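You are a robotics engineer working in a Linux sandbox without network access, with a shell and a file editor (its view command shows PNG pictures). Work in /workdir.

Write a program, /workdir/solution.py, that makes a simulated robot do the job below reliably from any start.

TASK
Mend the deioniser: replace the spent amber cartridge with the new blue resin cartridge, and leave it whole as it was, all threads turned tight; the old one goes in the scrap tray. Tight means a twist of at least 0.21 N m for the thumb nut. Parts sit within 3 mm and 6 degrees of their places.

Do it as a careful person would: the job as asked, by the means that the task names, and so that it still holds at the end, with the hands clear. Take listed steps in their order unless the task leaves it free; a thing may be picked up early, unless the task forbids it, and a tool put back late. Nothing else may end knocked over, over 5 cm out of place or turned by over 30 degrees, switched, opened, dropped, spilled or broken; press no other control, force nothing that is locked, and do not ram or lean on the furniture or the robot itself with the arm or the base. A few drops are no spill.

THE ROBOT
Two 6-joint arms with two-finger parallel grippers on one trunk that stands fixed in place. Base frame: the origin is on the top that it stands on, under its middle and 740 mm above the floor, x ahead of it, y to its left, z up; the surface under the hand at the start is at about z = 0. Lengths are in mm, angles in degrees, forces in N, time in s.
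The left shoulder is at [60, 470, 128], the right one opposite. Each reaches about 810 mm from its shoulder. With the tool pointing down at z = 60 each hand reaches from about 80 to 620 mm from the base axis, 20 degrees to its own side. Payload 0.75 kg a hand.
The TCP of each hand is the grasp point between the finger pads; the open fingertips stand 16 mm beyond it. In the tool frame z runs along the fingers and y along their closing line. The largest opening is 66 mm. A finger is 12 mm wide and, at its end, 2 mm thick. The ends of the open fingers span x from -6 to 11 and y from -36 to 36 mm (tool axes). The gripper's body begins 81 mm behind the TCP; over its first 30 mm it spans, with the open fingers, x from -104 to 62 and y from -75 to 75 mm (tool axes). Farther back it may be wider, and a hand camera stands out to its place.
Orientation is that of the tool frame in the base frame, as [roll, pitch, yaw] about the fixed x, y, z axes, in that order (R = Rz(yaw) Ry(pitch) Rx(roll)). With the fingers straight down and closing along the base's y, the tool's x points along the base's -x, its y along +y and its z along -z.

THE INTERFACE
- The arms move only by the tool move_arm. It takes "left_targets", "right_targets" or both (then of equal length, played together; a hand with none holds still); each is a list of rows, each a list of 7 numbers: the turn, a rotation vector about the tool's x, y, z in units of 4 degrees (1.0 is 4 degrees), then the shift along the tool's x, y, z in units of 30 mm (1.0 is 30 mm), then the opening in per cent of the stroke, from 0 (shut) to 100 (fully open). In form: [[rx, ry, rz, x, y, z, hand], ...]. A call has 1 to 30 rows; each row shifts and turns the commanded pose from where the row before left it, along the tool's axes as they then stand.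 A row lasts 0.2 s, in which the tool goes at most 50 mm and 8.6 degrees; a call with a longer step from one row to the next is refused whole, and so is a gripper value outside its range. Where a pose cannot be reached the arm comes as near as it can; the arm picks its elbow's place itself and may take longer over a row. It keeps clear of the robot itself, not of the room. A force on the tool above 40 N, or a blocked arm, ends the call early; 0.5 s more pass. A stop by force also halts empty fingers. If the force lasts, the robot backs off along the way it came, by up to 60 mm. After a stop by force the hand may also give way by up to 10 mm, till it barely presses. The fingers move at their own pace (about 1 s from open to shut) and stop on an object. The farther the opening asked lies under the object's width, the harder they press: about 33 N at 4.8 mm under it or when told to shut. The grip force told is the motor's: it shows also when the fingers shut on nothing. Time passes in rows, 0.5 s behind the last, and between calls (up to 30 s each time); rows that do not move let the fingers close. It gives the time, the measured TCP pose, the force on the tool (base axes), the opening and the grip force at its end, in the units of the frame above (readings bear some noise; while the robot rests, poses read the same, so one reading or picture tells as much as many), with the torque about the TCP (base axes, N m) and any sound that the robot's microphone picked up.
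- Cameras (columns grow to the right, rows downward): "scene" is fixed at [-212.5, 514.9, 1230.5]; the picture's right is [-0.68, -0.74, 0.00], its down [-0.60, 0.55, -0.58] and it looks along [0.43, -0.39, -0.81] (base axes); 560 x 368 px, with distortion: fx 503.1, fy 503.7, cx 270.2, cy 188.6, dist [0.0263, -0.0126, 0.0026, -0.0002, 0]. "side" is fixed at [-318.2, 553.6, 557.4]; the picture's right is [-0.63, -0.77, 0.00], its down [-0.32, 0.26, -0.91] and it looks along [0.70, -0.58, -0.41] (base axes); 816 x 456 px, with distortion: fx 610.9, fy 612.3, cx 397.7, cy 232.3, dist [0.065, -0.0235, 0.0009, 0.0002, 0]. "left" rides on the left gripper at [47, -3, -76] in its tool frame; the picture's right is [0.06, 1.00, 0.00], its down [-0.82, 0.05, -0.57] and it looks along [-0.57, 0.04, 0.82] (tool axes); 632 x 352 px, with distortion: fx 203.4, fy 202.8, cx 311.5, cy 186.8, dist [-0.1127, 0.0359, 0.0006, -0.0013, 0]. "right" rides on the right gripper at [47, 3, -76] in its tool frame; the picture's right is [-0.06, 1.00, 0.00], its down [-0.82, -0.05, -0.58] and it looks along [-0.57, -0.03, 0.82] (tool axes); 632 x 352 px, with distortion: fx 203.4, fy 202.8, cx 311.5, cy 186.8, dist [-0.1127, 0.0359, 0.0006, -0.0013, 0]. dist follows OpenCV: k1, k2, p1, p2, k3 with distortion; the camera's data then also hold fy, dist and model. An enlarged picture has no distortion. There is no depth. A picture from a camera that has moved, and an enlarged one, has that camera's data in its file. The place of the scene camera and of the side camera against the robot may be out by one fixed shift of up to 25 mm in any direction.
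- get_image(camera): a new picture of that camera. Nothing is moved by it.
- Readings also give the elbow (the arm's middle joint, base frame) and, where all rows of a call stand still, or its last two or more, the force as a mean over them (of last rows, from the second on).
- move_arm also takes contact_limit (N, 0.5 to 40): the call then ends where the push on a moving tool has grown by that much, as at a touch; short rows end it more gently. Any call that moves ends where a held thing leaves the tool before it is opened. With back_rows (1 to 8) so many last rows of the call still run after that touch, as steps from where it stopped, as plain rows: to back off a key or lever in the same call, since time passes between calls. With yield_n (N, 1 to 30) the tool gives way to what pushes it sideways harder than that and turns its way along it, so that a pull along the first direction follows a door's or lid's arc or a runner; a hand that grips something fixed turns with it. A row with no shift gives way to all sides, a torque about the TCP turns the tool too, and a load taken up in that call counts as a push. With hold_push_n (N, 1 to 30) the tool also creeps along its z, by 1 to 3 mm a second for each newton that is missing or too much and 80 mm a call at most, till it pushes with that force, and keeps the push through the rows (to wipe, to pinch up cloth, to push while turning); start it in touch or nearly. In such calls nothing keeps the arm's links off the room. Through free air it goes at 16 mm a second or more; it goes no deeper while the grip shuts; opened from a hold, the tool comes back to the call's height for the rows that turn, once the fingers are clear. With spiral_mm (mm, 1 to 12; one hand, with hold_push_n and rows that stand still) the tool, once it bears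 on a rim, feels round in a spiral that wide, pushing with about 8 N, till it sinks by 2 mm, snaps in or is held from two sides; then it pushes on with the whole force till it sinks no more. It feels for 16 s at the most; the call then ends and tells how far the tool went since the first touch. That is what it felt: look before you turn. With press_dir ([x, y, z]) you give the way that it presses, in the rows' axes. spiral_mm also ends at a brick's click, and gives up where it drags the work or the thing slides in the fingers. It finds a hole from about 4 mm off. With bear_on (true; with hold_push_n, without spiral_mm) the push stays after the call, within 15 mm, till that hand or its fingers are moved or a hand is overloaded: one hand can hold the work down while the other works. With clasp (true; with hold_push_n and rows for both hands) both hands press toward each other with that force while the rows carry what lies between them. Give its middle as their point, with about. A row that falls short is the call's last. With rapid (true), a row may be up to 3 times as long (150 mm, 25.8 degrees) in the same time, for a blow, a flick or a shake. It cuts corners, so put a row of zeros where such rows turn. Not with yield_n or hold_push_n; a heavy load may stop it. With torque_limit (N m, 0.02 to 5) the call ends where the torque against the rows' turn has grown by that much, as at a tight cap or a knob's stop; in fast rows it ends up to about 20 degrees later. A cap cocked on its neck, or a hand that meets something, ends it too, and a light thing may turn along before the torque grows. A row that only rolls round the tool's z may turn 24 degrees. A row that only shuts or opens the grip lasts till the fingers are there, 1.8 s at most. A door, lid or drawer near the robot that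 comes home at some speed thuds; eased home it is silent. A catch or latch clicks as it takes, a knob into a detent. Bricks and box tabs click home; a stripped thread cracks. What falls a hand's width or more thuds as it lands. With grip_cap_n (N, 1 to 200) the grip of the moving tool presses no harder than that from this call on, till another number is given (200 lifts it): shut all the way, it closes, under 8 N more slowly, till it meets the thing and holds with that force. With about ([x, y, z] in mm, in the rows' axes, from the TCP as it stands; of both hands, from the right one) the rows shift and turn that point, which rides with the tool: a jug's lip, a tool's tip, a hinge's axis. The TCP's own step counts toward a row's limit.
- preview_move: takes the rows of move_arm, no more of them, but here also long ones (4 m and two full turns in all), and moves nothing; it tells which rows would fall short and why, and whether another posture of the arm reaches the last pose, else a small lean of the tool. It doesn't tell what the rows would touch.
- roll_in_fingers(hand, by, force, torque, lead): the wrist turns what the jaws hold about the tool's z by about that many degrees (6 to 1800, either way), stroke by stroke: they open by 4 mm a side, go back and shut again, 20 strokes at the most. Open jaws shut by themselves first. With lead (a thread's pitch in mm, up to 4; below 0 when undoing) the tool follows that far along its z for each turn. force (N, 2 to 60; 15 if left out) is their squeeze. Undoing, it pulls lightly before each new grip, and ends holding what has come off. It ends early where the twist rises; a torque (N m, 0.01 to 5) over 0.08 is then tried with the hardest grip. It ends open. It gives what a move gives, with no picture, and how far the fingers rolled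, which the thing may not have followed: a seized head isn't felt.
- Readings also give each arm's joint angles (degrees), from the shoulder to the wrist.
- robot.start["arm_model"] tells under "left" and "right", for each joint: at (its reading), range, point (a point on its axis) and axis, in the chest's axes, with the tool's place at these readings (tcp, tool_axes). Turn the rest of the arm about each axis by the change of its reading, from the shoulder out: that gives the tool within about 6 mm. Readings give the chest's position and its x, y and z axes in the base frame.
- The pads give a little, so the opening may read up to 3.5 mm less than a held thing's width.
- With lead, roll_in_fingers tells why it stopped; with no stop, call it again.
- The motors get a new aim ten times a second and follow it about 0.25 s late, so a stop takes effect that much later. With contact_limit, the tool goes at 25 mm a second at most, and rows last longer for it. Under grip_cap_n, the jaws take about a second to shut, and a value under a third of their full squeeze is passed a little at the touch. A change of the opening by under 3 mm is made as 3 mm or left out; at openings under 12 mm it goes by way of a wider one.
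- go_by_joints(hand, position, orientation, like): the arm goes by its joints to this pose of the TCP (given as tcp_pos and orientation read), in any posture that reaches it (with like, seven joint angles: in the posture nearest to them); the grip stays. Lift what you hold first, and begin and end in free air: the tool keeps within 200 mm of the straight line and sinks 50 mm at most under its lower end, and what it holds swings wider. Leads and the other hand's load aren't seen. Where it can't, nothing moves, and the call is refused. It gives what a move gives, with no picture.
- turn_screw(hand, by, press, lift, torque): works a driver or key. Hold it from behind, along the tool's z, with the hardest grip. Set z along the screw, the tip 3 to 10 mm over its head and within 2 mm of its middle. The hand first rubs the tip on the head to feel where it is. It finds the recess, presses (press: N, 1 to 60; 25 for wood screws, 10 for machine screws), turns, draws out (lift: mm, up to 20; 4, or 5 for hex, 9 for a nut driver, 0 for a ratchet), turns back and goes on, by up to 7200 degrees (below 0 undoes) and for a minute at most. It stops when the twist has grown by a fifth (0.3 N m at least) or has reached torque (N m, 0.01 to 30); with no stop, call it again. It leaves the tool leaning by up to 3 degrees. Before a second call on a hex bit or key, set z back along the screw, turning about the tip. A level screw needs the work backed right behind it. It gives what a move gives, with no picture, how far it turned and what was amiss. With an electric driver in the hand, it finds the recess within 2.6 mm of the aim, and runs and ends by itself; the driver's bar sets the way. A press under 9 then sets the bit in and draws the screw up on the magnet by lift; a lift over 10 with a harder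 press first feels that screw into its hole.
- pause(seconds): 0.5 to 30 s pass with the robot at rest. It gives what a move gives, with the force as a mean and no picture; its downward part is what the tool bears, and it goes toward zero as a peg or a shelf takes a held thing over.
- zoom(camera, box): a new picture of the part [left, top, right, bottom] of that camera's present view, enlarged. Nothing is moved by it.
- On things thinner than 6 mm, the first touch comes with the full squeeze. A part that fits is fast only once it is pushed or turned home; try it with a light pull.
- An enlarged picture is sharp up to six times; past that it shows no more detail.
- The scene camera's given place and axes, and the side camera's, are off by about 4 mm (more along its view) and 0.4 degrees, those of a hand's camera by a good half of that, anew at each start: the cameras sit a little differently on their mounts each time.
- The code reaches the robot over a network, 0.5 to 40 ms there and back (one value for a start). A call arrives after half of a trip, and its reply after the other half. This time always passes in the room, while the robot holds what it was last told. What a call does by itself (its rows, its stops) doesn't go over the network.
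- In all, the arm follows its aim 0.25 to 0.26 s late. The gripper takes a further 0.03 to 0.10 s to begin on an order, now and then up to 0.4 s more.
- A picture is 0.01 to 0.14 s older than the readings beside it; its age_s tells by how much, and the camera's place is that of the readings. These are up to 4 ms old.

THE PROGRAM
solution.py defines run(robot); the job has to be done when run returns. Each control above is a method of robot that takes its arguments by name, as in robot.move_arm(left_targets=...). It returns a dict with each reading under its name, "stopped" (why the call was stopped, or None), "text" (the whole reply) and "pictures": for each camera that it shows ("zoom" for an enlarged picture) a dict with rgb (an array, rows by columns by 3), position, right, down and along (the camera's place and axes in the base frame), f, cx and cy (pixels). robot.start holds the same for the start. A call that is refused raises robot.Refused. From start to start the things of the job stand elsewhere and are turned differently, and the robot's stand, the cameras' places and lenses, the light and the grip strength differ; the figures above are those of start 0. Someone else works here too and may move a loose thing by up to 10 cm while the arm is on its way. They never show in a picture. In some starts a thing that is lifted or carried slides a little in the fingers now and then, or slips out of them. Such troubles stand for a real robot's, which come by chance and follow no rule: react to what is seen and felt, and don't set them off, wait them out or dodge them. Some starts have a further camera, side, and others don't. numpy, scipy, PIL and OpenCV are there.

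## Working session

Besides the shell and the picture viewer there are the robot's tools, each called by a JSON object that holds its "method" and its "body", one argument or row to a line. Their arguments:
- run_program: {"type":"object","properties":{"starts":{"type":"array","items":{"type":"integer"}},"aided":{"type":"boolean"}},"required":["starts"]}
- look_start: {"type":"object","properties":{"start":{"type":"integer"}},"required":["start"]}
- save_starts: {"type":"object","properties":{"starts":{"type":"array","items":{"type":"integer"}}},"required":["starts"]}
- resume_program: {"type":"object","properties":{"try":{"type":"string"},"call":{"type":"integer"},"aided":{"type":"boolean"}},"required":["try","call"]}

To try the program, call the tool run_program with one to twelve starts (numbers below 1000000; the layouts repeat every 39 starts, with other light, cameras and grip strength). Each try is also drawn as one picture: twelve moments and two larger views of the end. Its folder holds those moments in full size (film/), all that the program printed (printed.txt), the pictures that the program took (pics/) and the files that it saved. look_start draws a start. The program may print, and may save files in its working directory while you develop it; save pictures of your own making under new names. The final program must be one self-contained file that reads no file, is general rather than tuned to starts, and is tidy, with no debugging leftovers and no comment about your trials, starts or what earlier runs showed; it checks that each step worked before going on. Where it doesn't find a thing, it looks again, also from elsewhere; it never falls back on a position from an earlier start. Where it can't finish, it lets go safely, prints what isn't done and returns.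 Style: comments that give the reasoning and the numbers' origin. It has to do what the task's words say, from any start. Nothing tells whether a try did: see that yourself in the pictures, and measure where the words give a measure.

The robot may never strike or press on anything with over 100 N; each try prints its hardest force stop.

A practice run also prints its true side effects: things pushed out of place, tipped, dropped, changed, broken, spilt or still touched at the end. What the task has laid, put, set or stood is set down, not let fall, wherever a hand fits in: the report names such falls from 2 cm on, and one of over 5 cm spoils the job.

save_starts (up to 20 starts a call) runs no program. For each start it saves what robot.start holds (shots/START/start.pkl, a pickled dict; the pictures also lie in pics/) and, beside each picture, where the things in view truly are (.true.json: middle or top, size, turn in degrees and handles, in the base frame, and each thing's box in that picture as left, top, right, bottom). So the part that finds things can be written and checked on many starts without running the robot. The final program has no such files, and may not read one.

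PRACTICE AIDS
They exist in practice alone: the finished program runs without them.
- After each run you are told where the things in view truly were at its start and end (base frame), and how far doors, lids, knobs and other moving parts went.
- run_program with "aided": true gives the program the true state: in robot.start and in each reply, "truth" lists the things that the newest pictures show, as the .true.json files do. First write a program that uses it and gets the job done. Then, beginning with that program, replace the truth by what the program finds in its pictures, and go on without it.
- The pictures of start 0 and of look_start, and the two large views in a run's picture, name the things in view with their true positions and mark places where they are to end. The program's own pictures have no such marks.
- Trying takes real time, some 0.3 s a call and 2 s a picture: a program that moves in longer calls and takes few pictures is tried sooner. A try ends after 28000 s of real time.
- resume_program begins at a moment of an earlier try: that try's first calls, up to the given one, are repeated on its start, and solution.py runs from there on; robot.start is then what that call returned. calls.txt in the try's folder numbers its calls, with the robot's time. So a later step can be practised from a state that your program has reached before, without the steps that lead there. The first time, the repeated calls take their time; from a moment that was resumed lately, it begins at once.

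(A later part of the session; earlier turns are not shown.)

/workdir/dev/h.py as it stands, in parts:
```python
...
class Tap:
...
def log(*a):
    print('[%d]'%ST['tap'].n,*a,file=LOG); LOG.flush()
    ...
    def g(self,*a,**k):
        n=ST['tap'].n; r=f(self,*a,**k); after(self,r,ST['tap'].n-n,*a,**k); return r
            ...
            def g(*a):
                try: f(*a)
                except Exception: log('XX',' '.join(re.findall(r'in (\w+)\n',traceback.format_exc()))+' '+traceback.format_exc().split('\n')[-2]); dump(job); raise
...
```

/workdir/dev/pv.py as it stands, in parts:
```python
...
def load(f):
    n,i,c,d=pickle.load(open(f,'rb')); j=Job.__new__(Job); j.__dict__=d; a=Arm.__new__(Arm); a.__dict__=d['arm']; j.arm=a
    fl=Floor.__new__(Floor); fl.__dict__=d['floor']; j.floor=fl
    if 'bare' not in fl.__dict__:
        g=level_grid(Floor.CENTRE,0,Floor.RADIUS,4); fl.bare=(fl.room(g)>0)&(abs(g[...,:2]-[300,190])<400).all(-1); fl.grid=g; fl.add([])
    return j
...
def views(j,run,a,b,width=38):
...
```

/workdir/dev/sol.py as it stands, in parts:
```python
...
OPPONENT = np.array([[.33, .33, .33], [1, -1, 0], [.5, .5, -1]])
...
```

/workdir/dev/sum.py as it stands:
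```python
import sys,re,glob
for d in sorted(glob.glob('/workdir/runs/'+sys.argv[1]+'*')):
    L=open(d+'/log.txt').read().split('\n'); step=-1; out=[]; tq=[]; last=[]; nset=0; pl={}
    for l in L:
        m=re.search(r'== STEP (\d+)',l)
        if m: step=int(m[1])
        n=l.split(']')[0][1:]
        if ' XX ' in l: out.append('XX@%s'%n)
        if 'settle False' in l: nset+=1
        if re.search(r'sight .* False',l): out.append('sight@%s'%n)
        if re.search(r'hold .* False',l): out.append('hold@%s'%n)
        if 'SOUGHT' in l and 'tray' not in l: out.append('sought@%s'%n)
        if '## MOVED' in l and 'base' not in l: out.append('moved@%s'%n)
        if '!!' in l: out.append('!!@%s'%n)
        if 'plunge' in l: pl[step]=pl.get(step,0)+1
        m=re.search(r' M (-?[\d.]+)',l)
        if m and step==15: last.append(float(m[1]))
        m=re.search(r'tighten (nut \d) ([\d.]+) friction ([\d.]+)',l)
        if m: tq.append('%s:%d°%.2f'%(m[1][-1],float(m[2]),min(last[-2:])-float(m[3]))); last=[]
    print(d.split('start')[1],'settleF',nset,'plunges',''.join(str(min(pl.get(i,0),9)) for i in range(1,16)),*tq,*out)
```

{"method": "run_program", "body": {
  "starts": [106,108,111,115,116,117,118,119,120,121,122,123],
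  "aided": true
}}

```text
start 106: the program ran to its end; ended at 966 s after 751 calls; force stops 0; side effects: none; picture: runs/075_start106/film.png
truly, at the start (base frame, mm): deioniser base middle [236.0, 199.0, 67.0], turned -44.0 degrees; carbon cartridge middle [194.0, 239.0, 64.0], turned -44.0 degrees; blue resin cartridge middle [301.0, 425.0, 42.0], turned 121.0 degrees; fine filter cartridge middle [278.0, 159.0, 64.0], turned -44.0 degrees; deioniser head middle [236.0, 199.0, 105.0], turned -44.0 degrees; pressure sleeve middle [164.0, 268.0, 118.0], turned -44.0 degrees; pressure sleeve middle [308.0, 130.0, 118.0], turned -44.0 degrees; thumb nut middle [164.0, 268.0, 131.0], turned -44.0 degrees; thumb nut middle [308.0, 130.0, 131.0], turned -44.0 degrees; spent amber cartridge middle [236.0, 199.0, 64.0], turned -44.0 degrees; spent tray top [326.0, -80.0, 4.0], turned -21.0 degrees; sonde body middle [340.0, -480.0, 38.0], turned -90.0 degrees; sealing ring middle [215.0, -480.0, 16.0], turned -90.0 degrees; battery middle [248.0, -355.0, 30.0], turned -90.0 degrees; seal rest middle [215.0, -480.0, 7.0], turned -90.0 degrees; battery middle [202.0, -355.0, 30.0], turned -90.0 degrees
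truly, at the end (base frame, mm): deioniser base middle [236.0, 199.0, 67.0], turned -44.0 degrees; carbon cartridge middle [194.0, 239.0, 64.0], turned -44.0 degrees; blue resin cartridge middle [236.0, 199.0, 64.0], turned 62.0 degrees; fine filter cartridge middle [278.0, 159.0, 64.0], turned -44.0 degrees; deioniser head middle [236.0, 199.0, 105.0], turned -44.0 degrees; pressure sleeve middle [164.0, 268.0, 118.0], turned -133.0 degrees; pressure sleeve middle [308.0, 131.0, 117.0], turned -88.0 degrees; thumb nut middle [164.0, 268.0, 131.0], turned -50.0 degrees; thumb nut middle [308.0, 130.0, 130.0], turned 92.0 degrees; spent amber cartridge middle [329.0, -43.0, 46.0], turned -50.0 degrees; spent tray top [326.0, -80.0, 4.0], turned -21.0 degrees; sonde body middle [340.0, -480.0, 38.0], turned -90.0 degrees; sealing ring middle [215.0, -480.0, 16.0], turned -90.0 degrees; battery middle [248.0, -355.0, 30.0], turned -90.0 degrees; seal rest middle [215.0, -480.0, 7.0], turned -90.0 degrees; battery middle [202.0, -355.0, 30.0], turned -90.0 degrees
1@20 2@113 3@206 4@227 5@249 6@274 7@313 8@340 9@373 10@375 11@415 12@449 13@481 14@582 15@688 16@749 17@751 real 820 s cpu 51

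start 108: the program ran to its end; ended at 1002 s after 777 calls; force stops 0; side effects: none; picture: runs/075_start108/film.png
truly, at the start (base frame, mm): deioniser base middle [413.0, 181.0, 67.0], turned -88.0 degrees; carbon cartridge middle [411.0, 239.0, 64.0], turned -88.0 degrees; blue resin cartridge middle [303.0, 136.0, 42.0], turned 34.0 degrees; fine filter cartridge middle [415.0, 123.0, 64.0], turned -88.0 degrees; deioniser head middle [413.0, 181.0, 105.0], turned -88.0 degrees; pressure sleeve middle [409.0, 281.0, 118.0], turned -88.0 degrees; pressure sleeve middle [417.0, 81.0, 118.0], turned -88.0 degrees; thumb nut middle [409.0, 281.0, 131.0], turned -88.0 degrees; thumb nut middle [417.0, 81.0, 131.0], turned -88.0 degrees; spent amber cartridge middle [413.0, 181.0, 64.0], turned -88.0 degrees; spent tray top [240.0, -35.0, 4.0], turned -122.0 degrees; sealing ring middle [265.0, -430.0, 16.0], turned -90.0 degrees; sonde body middle [390.0, -430.0, 38.0], turned -90.0 degrees; seal rest middle [265.0, -430.0, 7.0], turned -90.0 degrees; leaflet middle [574.0, 202.0, 133.0], turned -90.0 degrees; battery middle [298.0, -305.0, 30.0], turned -90.0 degrees
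truly, at the end (base frame, mm): deioniser base middle [413.0, 181.0, 67.0], turned -88.0 degrees; carbon cartridge middle [411.0, 239.0, 64.0], turned -87.0 degrees; blue resin cartridge middle [413.0, 181.0, 64.0], turned 52.0 degrees; fine filter cartridge middle [415.0, 123.0, 64.0], turned -88.0 degrees; deioniser head middle [413.0, 181.0, 105.0], turned -88.0 degrees; pressure sleeve middle [409.0, 281.0, 118.0], turned -87.0 degrees; pressure sleeve middle [417.0, 81.0, 117.0], turned -88.0 degrees; thumb nut middle [409.0, 281.0, 131.0], turned -16.0 degrees; thumb nut middle [417.0, 81.0, 130.0], turned 146.0 degrees; spent amber cartridge middle [218.0, -6.0, 46.0], turned -122.0 degrees; spent tray top [240.0, -35.0, 4.0], turned -122.0 degrees; leaflet middle [574.0, 202.0, 133.0], turned -90.0 degrees; sealing ring middle [265.0, -430.0, 16.0], turned -90.0 degrees; sonde body middle [390.0, -430.0, 38.0], turned -90.0 degrees; seal rest middle [265.0, -430.0, 7.0], turned -90.0 degrees; battery middle [298.0, -305.0, 30.0], turned -90.0 degrees
1@20 2@114 3@219 4@241 5@265 6@288 7@325 8@356 9@390 10@392 11@431 12@468 13@510 14@611 15@717 16@775 17@777 real 873 s cpu 48

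start 111: the program ran to its end; ended at 1017 s after 788 calls; force stops 0; side effects: none; picture: runs/075_start111/film.png
truly, at the start (base frame, mm): deioniser base middle [316.0, 161.0, 67.0], turned -91.0 degrees; carbon cartridge middle [316.0, 219.0, 64.0], turned -91.0 degrees; blue resin cartridge middle [211.0, 44.0, 42.0], turned -170.0 degrees; fine filter cartridge middle [315.0, 103.0, 64.0], turned -91.0 degrees; deioniser head middle [316.0, 161.0, 105.0], turned -91.0 degrees; pressure sleeve middle [317.0, 261.0, 118.0], turned -91.0 degrees; pressure sleeve middle [315.0, 61.0, 118.0], turned -91.0 degrees; thumb nut middle [317.0, 261.0, 131.0], turned -91.0 degrees; thumb nut middle [315.0, 61.0, 131.0], turned -91.0 degrees; spent amber cartridge middle [316.0, 161.0, 64.0], turned -91.0 degrees; spent tray top [182.0, -98.0, 4.0], turned -83.0 degrees; leaflet middle [531.0, 181.0, 133.0], turned -92.0 degrees; sonde body middle [340.0, -480.0, 38.0], turned -90.0 degrees; sealing ring middle [215.0, -480.0, 16.0], turned -90.0 degrees; battery middle [248.0, -355.0, 30.0], turned -90.0 degrees; battery middle [202.0, -355.0, 30.0], turned -90.0 degrees
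truly, at the end (base frame, mm): deioniser base middle [314.0, 161.0, 67.0], turned -91.0 degrees; carbon cartridge middle [316.0, 219.0, 64.0], turned -91.0 degrees; blue resin cartridge middle [314.0, 161.0, 64.0], turned -158.0 degrees; fine filter cartridge middle [313.0, 103.0, 64.0], turned -91.0 degrees; deioniser head middle [315.0, 161.0, 105.0], turned -91.0 degrees; pressure sleeve middle [316.0, 261.0, 118.0], turned -75.0 degrees; pressure sleeve middle [313.0, 62.0, 117.0], turned -92.0 degrees; thumb nut middle [317.0, 261.0, 131.0], turned 151.0 degrees; thumb nut middle [312.0, 61.0, 130.0], turned -55.0 degrees; spent amber cartridge middle [148.0, -92.0, 46.0], turned -130.0 degrees; spent tray top [182.0, -98.0, 4.0], turned -83.0 degrees; leaflet middle [531.0, 181.0, 133.0], turned -92.0 degrees; sonde body middle [340.0, -480.0, 38.0], turned -90.0 degrees; battery middle [248.0, -355.0, 30.0], turned -90.0 degrees; sealing ring middle [215.0, -480.0, 16.0], turned -90.0 degrees; battery middle [202.0, -355.0, 30.0], turned -90.0 degrees
1@20 2@116 3@215 4@236 5@261 6@287 7@321 8@347 9@379 10@381 11@421 12@474 13@535 14@637 15@743 16@786 17@788 real 885 s cpu 55

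start 115: the program ran to its end; ended at 961 s after 740 calls; force stops 0; side effects: none; picture: runs/075_start115/film.png
truly, at the start (base frame, mm): deioniser base middle [178.0, 277.0, 67.0], turned -106.0 degrees; carbon cartridge middle [194.0, 333.0, 64.0], turned -106.0 degrees; blue resin cartridge middle [318.0, 195.0, 42.0], turned -47.0 degrees; fine filter cartridge middle [162.0, 221.0, 64.0], turned -106.0 degrees; deioniser head middle [178.0, 277.0, 105.0], turned -106.0 degrees; pressure sleeve middle [206.0, 373.0, 118.0], turned -106.0 degrees; pressure sleeve middle [151.0, 181.0, 118.0], turned -106.0 degrees; thumb nut middle [206.0, 373.0, 131.0], turned -106.0 degrees; thumb nut middle [151.0, 181.0, 131.0], turned -106.0 degrees; spent amber cartridge middle [178.0, 277.0, 64.0], turned -106.0 degrees; spent tray top [159.0, 2.0, 4.0], turned 115.0 degrees; sonde body middle [340.0, -480.0, 38.0], turned -90.0 degrees; sealing ring middle [215.0, -480.0, 16.0], turned -90.0 degrees; battery middle [248.0, -355.0, 30.0], turned -90.0 degrees; seal rest middle [215.0, -480.0, 7.0], turned -90.0 degrees; battery middle [202.0, -355.0, 30.0], turned -90.0 degrees
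truly, at the end (base frame, mm): deioniser base middle [178.0, 277.0, 67.0], turned -106.0 degrees; carbon cartridge middle [193.0, 333.0, 64.0], turned -105.0 degrees; blue resin cartridge middle [178.0, 278.0, 64.0], turned -76.0 degrees; fine filter cartridge middle [162.0, 221.0, 64.0], turned -106.0 degrees; deioniser head middle [178.0, 277.0, 105.0], turned -105.0 degrees; pressure sleeve middle [204.0, 374.0, 118.0], turned -91.0 degrees; pressure sleeve middle [151.0, 181.0, 117.0], turned -61.0 degrees; thumb nut middle [204.0, 374.0, 131.0], turned 18.0 degrees; thumb nut middle [151.0, 181.0, 130.0], turned 41.0 degrees; spent amber cartridge middle [187.0, 24.0, 46.0], turned -125.0 degrees; spent tray top [159.0, 2.0, 4.0], turned 115.0 degrees; sonde body middle [340.0, -480.0, 38.0], turned -90.0 degrees; sealing ring middle [215.0, -480.0, 16.0], turned -90.0 degrees; battery middle [248.0, -355.0, 30.0], turned -90.0 degrees; seal rest middle [215.0, -480.0, 7.0], turned -90.0 degrees; battery middle [202.0, -355.0, 30.0], turned -90.0 degrees
1@20 2@121 3@218 4@240 5@260 6@284 7@328 8@355 9@383 10@385 11@422 12@456 13@490 14@596 15@692 16@738 17@740 real 831 s cpu 48

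start 116: the program ran to its end; ended at 991 s after 766 calls; force stops 0; side effects: none; picture: runs/075_start116/film.png
truly, at the start (base frame, mm): deioniser base middle [341.0, 152.0, 67.0], turned -119.0 degrees; carbon cartridge middle [370.0, 203.0, 64.0], turned -119.0 degrees; blue resin cartridge middle [237.0, 359.0, 42.0], turned -58.0 degrees; fine filter cartridge middle [313.0, 102.0, 64.0], turned -119.0 degrees; deioniser head middle [341.0, 152.0, 105.0], turned -119.0 degrees; pressure sleeve middle [390.0, 240.0, 118.0], turned -119.0 degrees; pressure sleeve middle [292.0, 65.0, 118.0], turned -119.0 degrees; thumb nut middle [390.0, 240.0, 131.0], turned -119.0 degrees; thumb nut middle [292.0, 65.0, 131.0], turned -119.0 degrees; spent amber cartridge middle [341.0, 152.0, 64.0], turned -119.0 degrees; spent tray top [354.0, -93.0, 4.0], turned -98.0 degrees; sonde body middle [340.0, -480.0, 38.0], turned -90.0 degrees; battery middle [248.0, -355.0, 30.0], turned -90.0 degrees; sealing ring middle [215.0, -480.0, 16.0], turned -90.0 degrees; battery middle [202.0, -355.0, 30.0], turned -90.0 degrees; seal rest middle [215.0, -480.0, 7.0], turned -90.0 degrees
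truly, at the end (base frame, mm): deioniser base middle [341.0, 153.0, 67.0], turned -120.0 degrees; carbon cartridge middle [369.0, 203.0, 64.0], turned -120.0 degrees; blue resin cartridge middle [341.0, 152.0, 64.0], turned -71.0 degrees; fine filter cartridge middle [312.0, 103.0, 64.0], turned -120.0 degrees; deioniser head middle [341.0, 153.0, 105.0], turned -119.0 degrees; pressure sleeve middle [390.0, 240.0, 118.0], turned 168.0 degrees; pressure sleeve middle [292.0, 65.0, 118.0], turned -148.0 degrees; thumb nut middle [390.0, 240.0, 131.0], turned -130.0 degrees; thumb nut middle [291.0, 66.0, 130.0], turned -51.0 degrees; spent amber cartridge middle [315.0, -78.0, 46.0], turned -113.0 degrees; spent tray top [354.0, -93.0, 4.0], turned -98.0 degrees; leaflet middle [570.0, 113.0, 133.0], turned -93.0 degrees; sonde body middle [340.0, -480.0, 38.0], turned -90.0 degrees; battery middle [248.0, -355.0, 30.0], turned -90.0 degrees; sealing ring middle [215.0, -480.0, 16.0], turned -90.0 degrees; battery middle [202.0, -355.0, 30.0], turned -90.0 degrees
1@20 2@113 3@207 4@229 5@250 Trying to take off the head: stopped in row 11 (left hand): the held thing left the tool; the commanded pose is now the measured one.
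6@300 7@338 8@371 9@401 10@403 11@442 12@478 13@512 14@611 15@719 16@764 17@766 real 879 s cpu 58

start 117: the program ran to its end; ended at 1000 s after 758 calls; force stops 0; side effects: none; picture: runs/075_start117/film.png
truly, at the start (base frame, mm): deioniser base middle [277.0, 216.0, 67.0], turned -105.0 degrees; carbon cartridge middle [292.0, 272.0, 64.0], turned -105.0 degrees; blue resin cartridge middle [445.0, 102.0, 42.0], turned -34.0 degrees; fine filter cartridge middle [262.0, 160.0, 64.0], turned -105.0 degrees; deioniser head middle [277.0, 216.0, 105.0], turned -105.0 degrees; pressure sleeve middle [302.0, 313.0, 118.0], turned -105.0 degrees; pressure sleeve middle [252.0, 119.0, 118.0], turned -105.0 degrees; thumb nut middle [302.0, 313.0, 131.0], turned -105.0 degrees; thumb nut middle [252.0, 119.0, 131.0], turned -105.0 degrees; spent amber cartridge middle [277.0, 216.0, 64.0], turned -105.0 degrees; spent tray top [336.0, -62.0, 4.0], turned -101.0 degrees; sealing ring middle [265.0, -430.0, 16.0], turned -90.0 degrees; sonde body middle [390.0, -430.0, 38.0], turned -90.0 degrees; seal rest middle [265.0, -430.0, 7.0], turned -90.0 degrees; battery middle [298.0, -305.0, 30.0], turned -90.0 degrees; battery middle [252.0, -305.0, 30.0], turned -90.0 degrees
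truly, at the end (base frame, mm): deioniser base middle [277.0, 216.0, 67.0], turned -105.0 degrees; carbon cartridge middle [291.0, 272.0, 64.0], turned -105.0 degrees; blue resin cartridge middle [276.0, 216.0, 64.0], turned -35.0 degrees; fine filter cartridge middle [262.0, 160.0, 64.0], turned -105.0 degrees; deioniser head middle [276.0, 216.0, 105.0], turned -104.0 degrees; pressure sleeve middle [302.0, 313.0, 118.0], turned -104.0 degrees; pressure sleeve middle [252.0, 120.0, 118.0], turned -104.0 degrees; thumb nut middle [302.0, 313.0, 131.0], turned 169.0 degrees; thumb nut middle [251.0, 119.0, 130.0], turned 164.0 degrees; spent amber cartridge middle [305.0, -44.0, 46.0], turned -116.0 degrees; spent tray top [336.0, -62.0, 4.0], turned -101.0 degrees; sealing ring middle [265.0, -430.0, 16.0], turned -90.0 degrees; sonde body middle [390.0, -430.0, 38.0], turned -90.0 degrees; seal rest middle [265.0, -430.0, 7.0], turned -90.0 degrees; battery middle [298.0, -305.0, 30.0], turned -90.0 degrees; battery middle [252.0, -305.0, 30.0], turned -90.0 degrees
1@20 2@115 3@213 4@234 5@257 6@282 7@328 8@358 9@387 10@389 11@425 12@465 13@504 14@604 15@708 16@756 17@758 real 856 s cpu 48

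start 118: the program ran to its end; ended at 304 s after 218 calls; force stops 0; side effects: di nut1 is still touched; picture: runs/075_start118/film.png
truly, at the start (base frame, mm): deioniser base middle [280.0, 141.0, 67.0], turned -47.0 degrees; carbon cartridge middle [240.0, 183.0, 64.0], turned -47.0 degrees; blue resin cartridge middle [217.0, 317.0, 42.0], turned 41.0 degrees; fine filter cartridge middle [320.0, 99.0, 64.0], turned -47.0 degrees; deioniser head middle [280.0, 141.0, 105.0], turned -47.0 degrees; pressure sleeve middle [212.0, 214.0, 118.0], turned -47.0 degrees; pressure sleeve middle [349.0, 69.0, 118.0], turned -47.0 degrees; thumb nut middle [212.0, 214.0, 131.0], turned -47.0 degrees; thumb nut middle [349.0, 69.0, 131.0], turned -47.0 degrees; spent amber cartridge middle [280.0, 141.0, 64.0], turned -47.0 degrees; spent tray top [215.0, -99.0, 4.0], turned -101.0 degrees; sonde body middle [340.0, -480.0, 38.0], turned -90.0 degrees; battery middle [248.0, -355.0, 30.0], turned -90.0 degrees; sealing ring middle [215.0, -480.0, 16.0], turned -90.0 degrees; leaflet middle [550.0, 187.0, 133.0], turned -85.0 degrees; battery middle [202.0, -355.0, 30.0], turned -90.0 degrees
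truly, at the end (base frame, mm): deioniser base middle [280.0, 141.0, 67.0], turned -47.0 degrees; carbon cartridge middle [240.0, 183.0, 64.0], turned -47.0 degrees; blue resin cartridge middle [217.0, 317.0, 42.0], turned 41.0 degrees; fine filter cartridge middle [320.0, 99.0, 64.0], turned -47.0 degrees; deioniser head middle [280.0, 141.0, 105.0], turned -47.0 degrees; pressure sleeve middle [212.0, 214.0, 118.0], turned -47.0 degrees; pressure sleeve middle [349.0, 69.0, 118.0], turned -47.0 degrees; thumb nut middle [141.0, 278.0, 8.0], turned -122.0 degrees; thumb nut middle [352.0, 67.0, 250.0], turned -132.0 degrees; spent amber cartridge middle [280.0, 141.0, 64.0], turned -46.0 degrees; spent tray top [215.0, -99.0, 4.0], turned -101.0 degrees; leaflet middle [550.0, 187.0, 133.0], turned -85.0 degrees; sonde body middle [340.0, -480.0, 38.0], turned -90.0 degrees; battery middle [248.0, -355.0, 30.0], turned -90.0 degrees; sealing ring middle [215.0, -480.0, 16.0], turned -90.0 degrees; battery middle [202.0, -355.0, 30.0], turned -90.0 degrees
1@20 2@116 Trying to take off the nut 2: there is no free place for the nut 2.
Trying to take off the nut 2: there is no free place for the nut 2.
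Trying to take off the nut 2: there is no free place for the nut 2.
Trying to take off the nut 2: there is no free place for the nut 2.
Trying to take off the nut 2: there is no free place for the nut 2.
Trying to take off the nut 2: there is no free place for the nut 2.
FAILED take off the nut 2
real 310 s cpu 15

start 119: the program ran to its end; ended at 1038 s after 820 calls; force stops 0; side effects: none; picture: runs/075_start119/film.png
truly, at the start (base frame, mm): deioniser base middle [261.0, 217.0, 67.0], turned -104.0 degrees; carbon cartridge middle [276.0, 273.0, 64.0], turned -104.0 degrees; blue resin cartridge middle [428.0, 161.0, 42.0], turned 33.0 degrees; fine filter cartridge middle [247.0, 161.0, 64.0], turned -104.0 degrees; deioniser head middle [261.0, 217.0, 105.0], turned -104.0 degrees; pressure sleeve middle [286.0, 314.0, 118.0], turned -104.0 degrees; pressure sleeve middle [237.0, 120.0, 118.0], turned -104.0 degrees; thumb nut middle [286.0, 314.0, 131.0], turned -104.0 degrees; thumb nut middle [237.0, 120.0, 131.0], turned -104.0 degrees; spent amber cartridge middle [261.0, 217.0, 64.0], turned -104.0 degrees; spent tray top [297.0, -72.0, 4.0], turned -123.0 degrees; sealing ring middle [265.0, -430.0, 16.0], turned -90.0 degrees; sonde body middle [390.0, -430.0, 38.0], turned -90.0 degrees; seal rest middle [265.0, -430.0, 7.0], turned -90.0 degrees; battery middle [298.0, -305.0, 30.0], turned -90.0 degrees; battery middle [252.0, -305.0, 30.0], turned -90.0 degrees
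truly, at the end (base frame, mm): deioniser base middle [261.0, 217.0, 67.0], turned -105.0 degrees; carbon cartridge middle [275.0, 273.0, 64.0], turned -104.0 degrees; blue resin cartridge middle [261.0, 218.0, 64.0], turned 31.0 degrees; fine filter cartridge middle [247.0, 161.0, 64.0], turned -105.0 degrees; deioniser head middle [261.0, 217.0, 105.0], turned -104.0 degrees; pressure sleeve middle [285.0, 314.0, 118.0], turned -60.0 degrees; pressure sleeve middle [237.0, 121.0, 117.0], turned -120.0 degrees; thumb nut middle [286.0, 314.0, 131.0], turned -78.0 degrees; thumb nut middle [236.0, 121.0, 130.0], turned 79.0 degrees; spent amber cartridge middle [271.0, -44.0, 46.0], turned -122.0 degrees; spent tray top [297.0, -72.0, 4.0], turned -123.0 degrees; sealing ring middle [265.0, -430.0, 16.0], turned -90.0 degrees; sonde body middle [390.0, -430.0, 38.0], turned -90.0 degrees; seal rest middle [265.0, -430.0, 7.0], turned -90.0 degrees; battery middle [298.0, -305.0, 30.0], turned -90.0 degrees; battery middle [252.0, -305.0, 30.0], turned -90.0 degrees
1@21 2@114 3@211 4@234 5@259 6@286 7@328 8@359 9@393 10@395 11@428 12@460 13@494 14@591 Trying to screw on the nut 2: stopped in row 6 (left hand): the held thing left the tool; the commanded pose is now the measured one.
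15@737 16@818 17@820 real 899 s cpu 57

start 120: the program ran to its end; ended at 1155 s after 906 calls; force stops 0; side effects: none; picture: runs/075_start120/film.png
truly, at the start (base frame, mm): deioniser base middle [286.0, 176.0, 67.0], turned -52.0 degrees; carbon cartridge middle [250.0, 222.0, 64.0], turned -52.0 degrees; blue resin cartridge middle [405.0, 391.0, 42.0], turned -1.0 degrees; fine filter cartridge middle [321.0, 130.0, 64.0], turned -52.0 degrees; deioniser head middle [286.0, 176.0, 105.0], turned -52.0 degrees; pressure sleeve middle [224.0, 255.0, 118.0], turned -52.0 degrees; pressure sleeve middle [347.0, 97.0, 118.0], turned -52.0 degrees; thumb nut middle [224.0, 255.0, 131.0], turned -52.0 degrees; thumb nut middle [347.0, 97.0, 131.0], turned -52.0 degrees; spent amber cartridge middle [286.0, 176.0, 64.0], turned -52.0 degrees; spent tray top [177.0, -56.0, 4.0], turned 121.0 degrees; sonde body middle [340.0, -480.0, 38.0], turned -90.0 degrees; battery middle [248.0, -355.0, 30.0], turned -90.0 degrees; sealing ring middle [215.0, -480.0, 16.0], turned -90.0 degrees; battery middle [202.0, -355.0, 30.0], turned -90.0 degrees; seal rest middle [215.0, -480.0, 7.0], turned -90.0 degrees
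truly, at the end (base frame, mm): deioniser base middle [286.0, 176.0, 67.0], turned -52.0 degrees; carbon cartridge middle [250.0, 222.0, 64.0], turned -52.0 degrees; blue resin cartridge middle [286.0, 176.0, 64.0], turned -38.0 degrees; fine filter cartridge middle [321.0, 130.0, 64.0], turned -52.0 degrees; deioniser head middle [286.0, 176.0, 105.0], turned -52.0 degrees; pressure sleeve middle [224.0, 254.0, 118.0], turned -81.0 degrees; pressure sleeve middle [348.0, 97.0, 117.0], turned -53.0 degrees; thumb nut middle [224.0, 255.0, 131.0], turned 51.0 degrees; thumb nut middle [347.0, 97.0, 130.0], turned 37.0 degrees; spent amber cartridge middle [205.0, -28.0, 46.0], turned -75.0 degrees; spent tray top [177.0, -56.0, 4.0], turned 121.0 degrees; sonde body middle [340.0, -480.0, 38.0], turned -90.0 degrees; leaflet middle [549.0, 106.0, 133.0], turned -85.0 degrees; scrap tray middle [177.0, -56.0, 12.0], turned 121.0 degrees; battery middle [248.0, -355.0, 30.0], turned -90.0 degrees; sealing ring middle [215.0, -480.0, 16.0], turned -90.0 degrees
1@20 2@113 3@211 4@232 5@253 6@279 7@319 8@348 9@380 10@382 11@424 12@457 13@494 14@590 Trying to screw on the nut 2: the nut 2 is not held as it was.
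15@833 16@904 17@906 real 979 s cpu 59

start 121: the program ran to its end; ended at 992 s after 743 calls; force stops 0; side effects: none; picture: runs/075_start121/film.png
truly, at the start (base frame, mm): deioniser base middle [266.0, 258.0, 67.0], turned -171.0 degrees; carbon cartridge middle [324.0, 267.0, 64.0], turned -171.0 degrees; blue resin cartridge middle [291.0, 432.0, 42.0], turned 71.0 degrees; fine filter cartridge middle [209.0, 249.0, 64.0], turned -171.0 degrees; deioniser head middle [266.0, 258.0, 105.0], turned -171.0 degrees; pressure sleeve middle [365.0, 273.0, 118.0], turned -171.0 degrees; thumb nut middle [365.0, 273.0, 131.0], turned -171.0 degrees; thumb nut middle [168.0, 242.0, 131.0], turned -171.0 degrees; spent amber cartridge middle [266.0, 258.0, 64.0], turned -171.0 degrees; spent tray top [331.0, 8.0, 4.0], turned -105.0 degrees; sonde body middle [340.0, -430.0, 38.0], turned -90.0 degrees; sealing ring middle [215.0, -430.0, 16.0], turned -90.0 degrees; seal rest middle [215.0, -430.0, 7.0], turned -90.0 degrees; battery middle [248.0, -305.0, 30.0], turned -90.0 degrees; battery middle [202.0, -305.0, 30.0], turned -90.0 degrees; battery stand middle [225.0, -305.0, 12.0], turned -90.0 degrees
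truly, at the end (base frame, mm): deioniser base middle [267.0, 258.0, 67.0], turned -171.0 degrees; carbon cartridge middle [324.0, 267.0, 64.0], turned -171.0 degrees; blue resin cartridge middle [266.0, 258.0, 64.0], turned 65.0 degrees; fine filter cartridge middle [209.0, 248.0, 64.0], turned -171.0 degrees; deioniser head middle [266.0, 257.0, 105.0], turned -171.0 degrees; pressure sleeve middle [365.0, 273.0, 118.0], turned 174.0 degrees; pressure sleeve middle [168.0, 242.0, 117.0], turned -156.0 degrees; thumb nut middle [365.0, 273.0, 131.0], turned 10.0 degrees; thumb nut middle [168.0, 242.0, 130.0], turned 72.0 degrees; spent amber cartridge middle [303.0, 28.0, 46.0], turned 165.0 degrees; spent tray top [331.0, 8.0, 4.0], turned -105.0 degrees; sonde body middle [340.0, -430.0, 38.0], turned -90.0 degrees; sealing ring middle [215.0, -430.0, 16.0], turned -90.0 degrees; seal rest middle [215.0, -430.0, 7.0], turned -90.0 degrees; leaflet middle [555.0, 157.0, 133.0], turned -86.0 degrees; battery middle [248.0, -305.0, 30.0], turned -90.0 degrees
1@20 2@116 3@209 4@234 5@258 6@283 7@315 8@348 9@380 10@382 11@418 12@457 13@498 14@594 15@693 16@741 17@743 real 859 s cpu 47

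start 122: the program ran to its end; ended at 989 s after 750 calls; force stops 0; side effects: none; picture: runs/075_start122/film.png
truly, at the start (base frame, mm): deioniser base middle [193.0, 173.0, 67.0], turned -30.0 degrees; carbon cartridge middle [143.0, 202.0, 64.0], turned -30.0 degrees; blue resin cartridge middle [414.0, 352.0, 42.0], turned 103.0 degrees; fine filter cartridge middle [243.0, 143.0, 64.0], turned -30.0 degrees; deioniser head middle [193.0, 173.0, 105.0], turned -30.0 degrees; pressure sleeve middle [107.0, 223.0, 118.0], turned -30.0 degrees; pressure sleeve middle [279.0, 122.0, 118.0], turned -30.0 degrees; thumb nut middle [107.0, 223.0, 131.0], turned -30.0 degrees; thumb nut middle [279.0, 122.0, 131.0], turned -30.0 degrees; spent amber cartridge middle [193.0, 173.0, 64.0], turned -30.0 degrees; spent tray top [402.0, -50.0, 4.0], turned -73.0 degrees; sealing ring middle [265.0, -430.0, 16.0], turned -90.0 degrees; sonde body middle [390.0, -430.0, 38.0], turned -90.0 degrees; seal rest middle [265.0, -430.0, 7.0], turned -90.0 degrees; battery middle [298.0, -305.0, 30.0], turned -90.0 degrees; battery middle [252.0, -305.0, 30.0], turned -90.0 degrees
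truly, at the end (base frame, mm): deioniser base middle [193.0, 173.0, 67.0], turned -30.0 degrees; carbon cartridge middle [143.0, 202.0, 64.0], turned -30.0 degrees; blue resin cartridge middle [193.0, 173.0, 64.0], turned 87.0 degrees; fine filter cartridge middle [243.0, 144.0, 64.0], turned -31.0 degrees; deioniser head middle [193.0, 173.0, 105.0], turned -30.0 degrees; pressure sleeve middle [107.0, 223.0, 118.0], turned 164.0 degrees; pressure sleeve middle [279.0, 123.0, 117.0], turned -61.0 degrees; thumb nut middle [107.0, 223.0, 131.0], turned -95.0 degrees; thumb nut middle [279.0, 122.0, 130.0], turned -80.0 degrees; spent amber cartridge middle [369.0, -52.0, 46.0], turned -28.0 degrees; spent tray top [402.0, -50.0, 4.0], turned -72.0 degrees; sealing ring middle [265.0, -430.0, 16.0], turned -90.0 degrees; sonde body middle [390.0, -430.0, 38.0], turned -90.0 degrees; seal rest middle [265.0, -430.0, 7.0], turned -90.0 degrees; battery middle [298.0, -305.0, 30.0], turned -90.0 degrees; battery middle [252.0, -305.0, 30.0], turned -90.0 degrees
1@20 2@114 3@210 4@232 5@253 6@281 7@317 8@349 9@380 10@382 11@426 12@459 13@496 14@592 15@696 16@748 17@750 real 869 s cpu 54

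start 123: the program ran to its end; ended at 1034 s after 808 calls; force stops 0; side effects: none; picture: runs/075_start123/film.png
truly, at the start (base frame, mm): deioniser base middle [205.0, 205.0, 67.0], turned -109.0 degrees; carbon cartridge middle [224.0, 260.0, 64.0], turned -109.0 degrees; blue resin cartridge middle [372.0, 330.0, 42.0], turned 122.0 degrees; fine filter cartridge middle [186.0, 151.0, 64.0], turned -109.0 degrees; deioniser head middle [205.0, 205.0, 105.0], turned -109.0 degrees; pressure sleeve middle [238.0, 300.0, 118.0], turned -109.0 degrees; pressure sleeve middle [172.0, 111.0, 118.0], turned -109.0 degrees; thumb nut middle [238.0, 300.0, 131.0], turned -109.0 degrees; thumb nut middle [172.0, 111.0, 131.0], turned -109.0 degrees; spent amber cartridge middle [205.0, 205.0, 64.0], turned -109.0 degrees; spent tray top [216.0, -51.0, 4.0], turned -127.0 degrees; sonde body middle [340.0, -480.0, 38.0], turned -90.0 degrees; battery middle [248.0, -355.0, 30.0], turned -90.0 degrees; sealing ring middle [215.0, -480.0, 16.0], turned -90.0 degrees; battery middle [202.0, -355.0, 30.0], turned -90.0 degrees; seal rest middle [215.0, -480.0, 7.0], turned -90.0 degrees
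truly, at the end (base frame, mm): deioniser base middle [197.0, 210.0, 67.0], turned -114.0 degrees; carbon cartridge middle [220.0, 263.0, 64.0], turned -114.0 degrees; blue resin cartridge middle [197.0, 210.0, 64.0], turned 81.0 degrees; fine filter cartridge middle [174.0, 157.0, 64.0], turned -114.0 degrees; deioniser head middle [197.0, 210.0, 105.0], turned -113.0 degrees; pressure sleeve middle [237.0, 302.0, 118.0], turned 130.0 degrees; pressure sleeve middle [157.0, 119.0, 117.0], turned -115.0 degrees; thumb nut middle [238.0, 302.0, 131.0], turned -34.0 degrees; thumb nut middle [157.0, 119.0, 130.0], turned -86.0 degrees; spent amber cartridge middle [196.0, -23.0, 46.0], turned -123.0 degrees; spent tray top [216.0, -51.0, 4.0], turned -127.0 degrees; sonde body middle [340.0, -480.0, 38.0], turned -90.0 degrees; battery middle [248.0, -355.0, 30.0], turned -90.0 degrees; sealing ring middle [215.0, -480.0, 16.0], turned -90.0 degrees; battery middle [202.0, -355.0, 30.0], turned -90.0 degrees; seal rest middle [215.0, -480.0, 7.0], turned -90.0 degrees
1@20 2@111 Trying to take off the nut 2: the nut 2 is not between the fingers.
3@241 4@268 5@297 6@321 7@365 8@396 9@437 10@439 11@477 12@516 13@552 14@649 15@753 16@806 17@808 real 887 s cpu 62
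```

```bash
cd /workdir && python dev/sum.py 075; cat dev/fm.py; python dev/fm.py 075_start118/step02.pkl; grep -c "catches False" runs/075_*/log.txt
```

```text
106 settleF 2 plunges 332223230333333 2:102°0.32 1:27°0.33 2:9°0.41
108 settleF 5 plunges 332223230333333 2:117°0.31 1:9°0.17
111 settleF 3 plunges 332223230355332 2:115°0.29 1:9°0.03
115 settleF 1 plunges 332223230333432 2:103°0.28 1:9°0.20
116 settleF 0 plunges 332233230333332 2:90°0.32 1:9°0.19 !!@263 XX@263 sought@273 sought@621
117 settleF 1 plunges 332223230333332 2:106°0.28 1:24°0.14
118 settleF 0 plunges 320000000000000 XX@201 XX@205
119 settleF 1 plunges 332223230333364 2:114°0.29 1:34°0.36 2:9°0.38 !!@605 XX@605 sought@616
120 settleF 3 plunges 332223230333393 2:158°0.19 1:32°0.20 2:9°0.44 XX@684
121 settleF 1 plunges 332223230333332 2:110°0.27 1:19°0.28
122 settleF 1 plunges 332223230333332 2:120°0.29 1:16°0.20
123 settleF 2 plunges 342223230333332 2:142°0.35 1:9°0.32 !!@169 !!@183 XX@184 hold@382
from pv import *
def fmap(j,extra=[],k=1.0):
    f=j.floor; im=np.clip(128+f.field*1.2,0,255).astype(np.uint8); im=cv2.cvtColor(im,cv2.COLOR_GRAY2BGR); im[f.field<0,2]=200
    im=cv2.resize(im[::-1,::-1],None,fx=3,fy=3,interpolation=cv2.INTER_NEAREST); n=im.shape[0]
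    px=lambda p:(int(n-(p[1]-f.grid[0,0,1])/4*3),int(n-(p[0]-f.grid[0,0,0])/4*3))
    for x in range(0,800,100): cv2.putText(im,str(x),(0,px((x,0))[1]),0,.4,(0,255,255))
    for y in range(-200,700,100): cv2.putText(im,str(y),(px((0,y))[0],10),0,.4,(0,255,255))
    for name in [*j.mounted,*j.loose]:
        for p in apply(j.pose(name),rim(name,5)): cv2.circle(im,px(p),1,(255,0,0))
    for p in extra: cv2.circle(im,px(p),1,(0,255,0))
    return im
if __name__=='__main__':
    j=load('/workdir/runs/'+sys.argv[1]); cv2.imwrite('/workdir/v/fm.png',fmap(j))
runs/075_start106/log.txt:0
runs/075_start108/log.txt:0
runs/075_start111/log.txt:0
runs/075_start115/log.txt:0
runs/075_start116/log.txt:0
runs/075_start117/log.txt:0
runs/075_start118/log.txt:0
runs/075_start119/log.txt:0
runs/075_start120/log.txt:3
runs/075_start121/log.txt:0
runs/075_start122/log.txt:0
runs/075_start123/log.txt:0
```

View /workdir/v/fm.png

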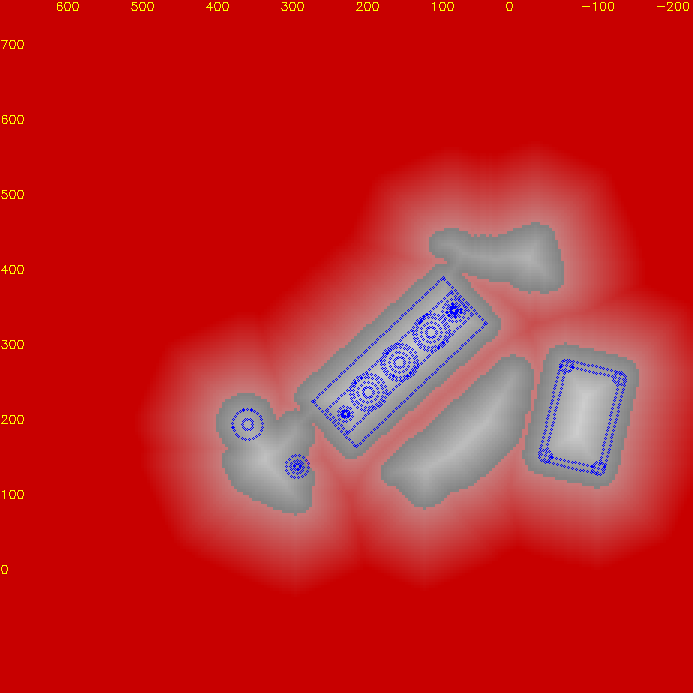

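```bash
cd /workdir/dev && cat > t16.py <<'E'
from pv import *
run=sys.argv[1]
j=load(f'/workdir/runs/{run}/step01.pkl')
V=[v for n,v in views(j,run,1,40,66).items() if v.zoom==1][2:8]
ims=[]
for view in V[:4]:
    level=np.maximum(view.image[...,0],.05)
    slope=np.hypot(*np.gradient(cv2.GaussianBlur(np.log(level),(0,0),.8)))
    col=norm(view.image[...,1:],axis=-1)/level
    im=np.clip(view.image@inv(OPPONENT).T*view.grey,0,255).astype(np.uint8)[...,::-1]
    m=np.dstack([slope>.022,level<.5,col>.1]).astype(np.uint8)*255
    print(view.grey, np.percentile(slope[view.free>0],[10,25,50])*1000,np.percentile(col[view.free>0],[10,25,50])*1000)
    ims.append(np.hstack([im,m]))
cv2.imwrite('/workdir/v/g.png',np.vstack(ims))
E
python t16.py 075_start118
```

```text
[161. 153. 164.] [ 2.  4. 11.] [275. 286. 298.]
[143. 137. 150.] [ 2.  4. 11.] [281. 306. 323.]
[183. 165. 165.] [ 2.  4. 11.] [148. 173. 188.]
[180. 166. 155.] [ 2.  4. 14.] [124. 140. 154.]
```

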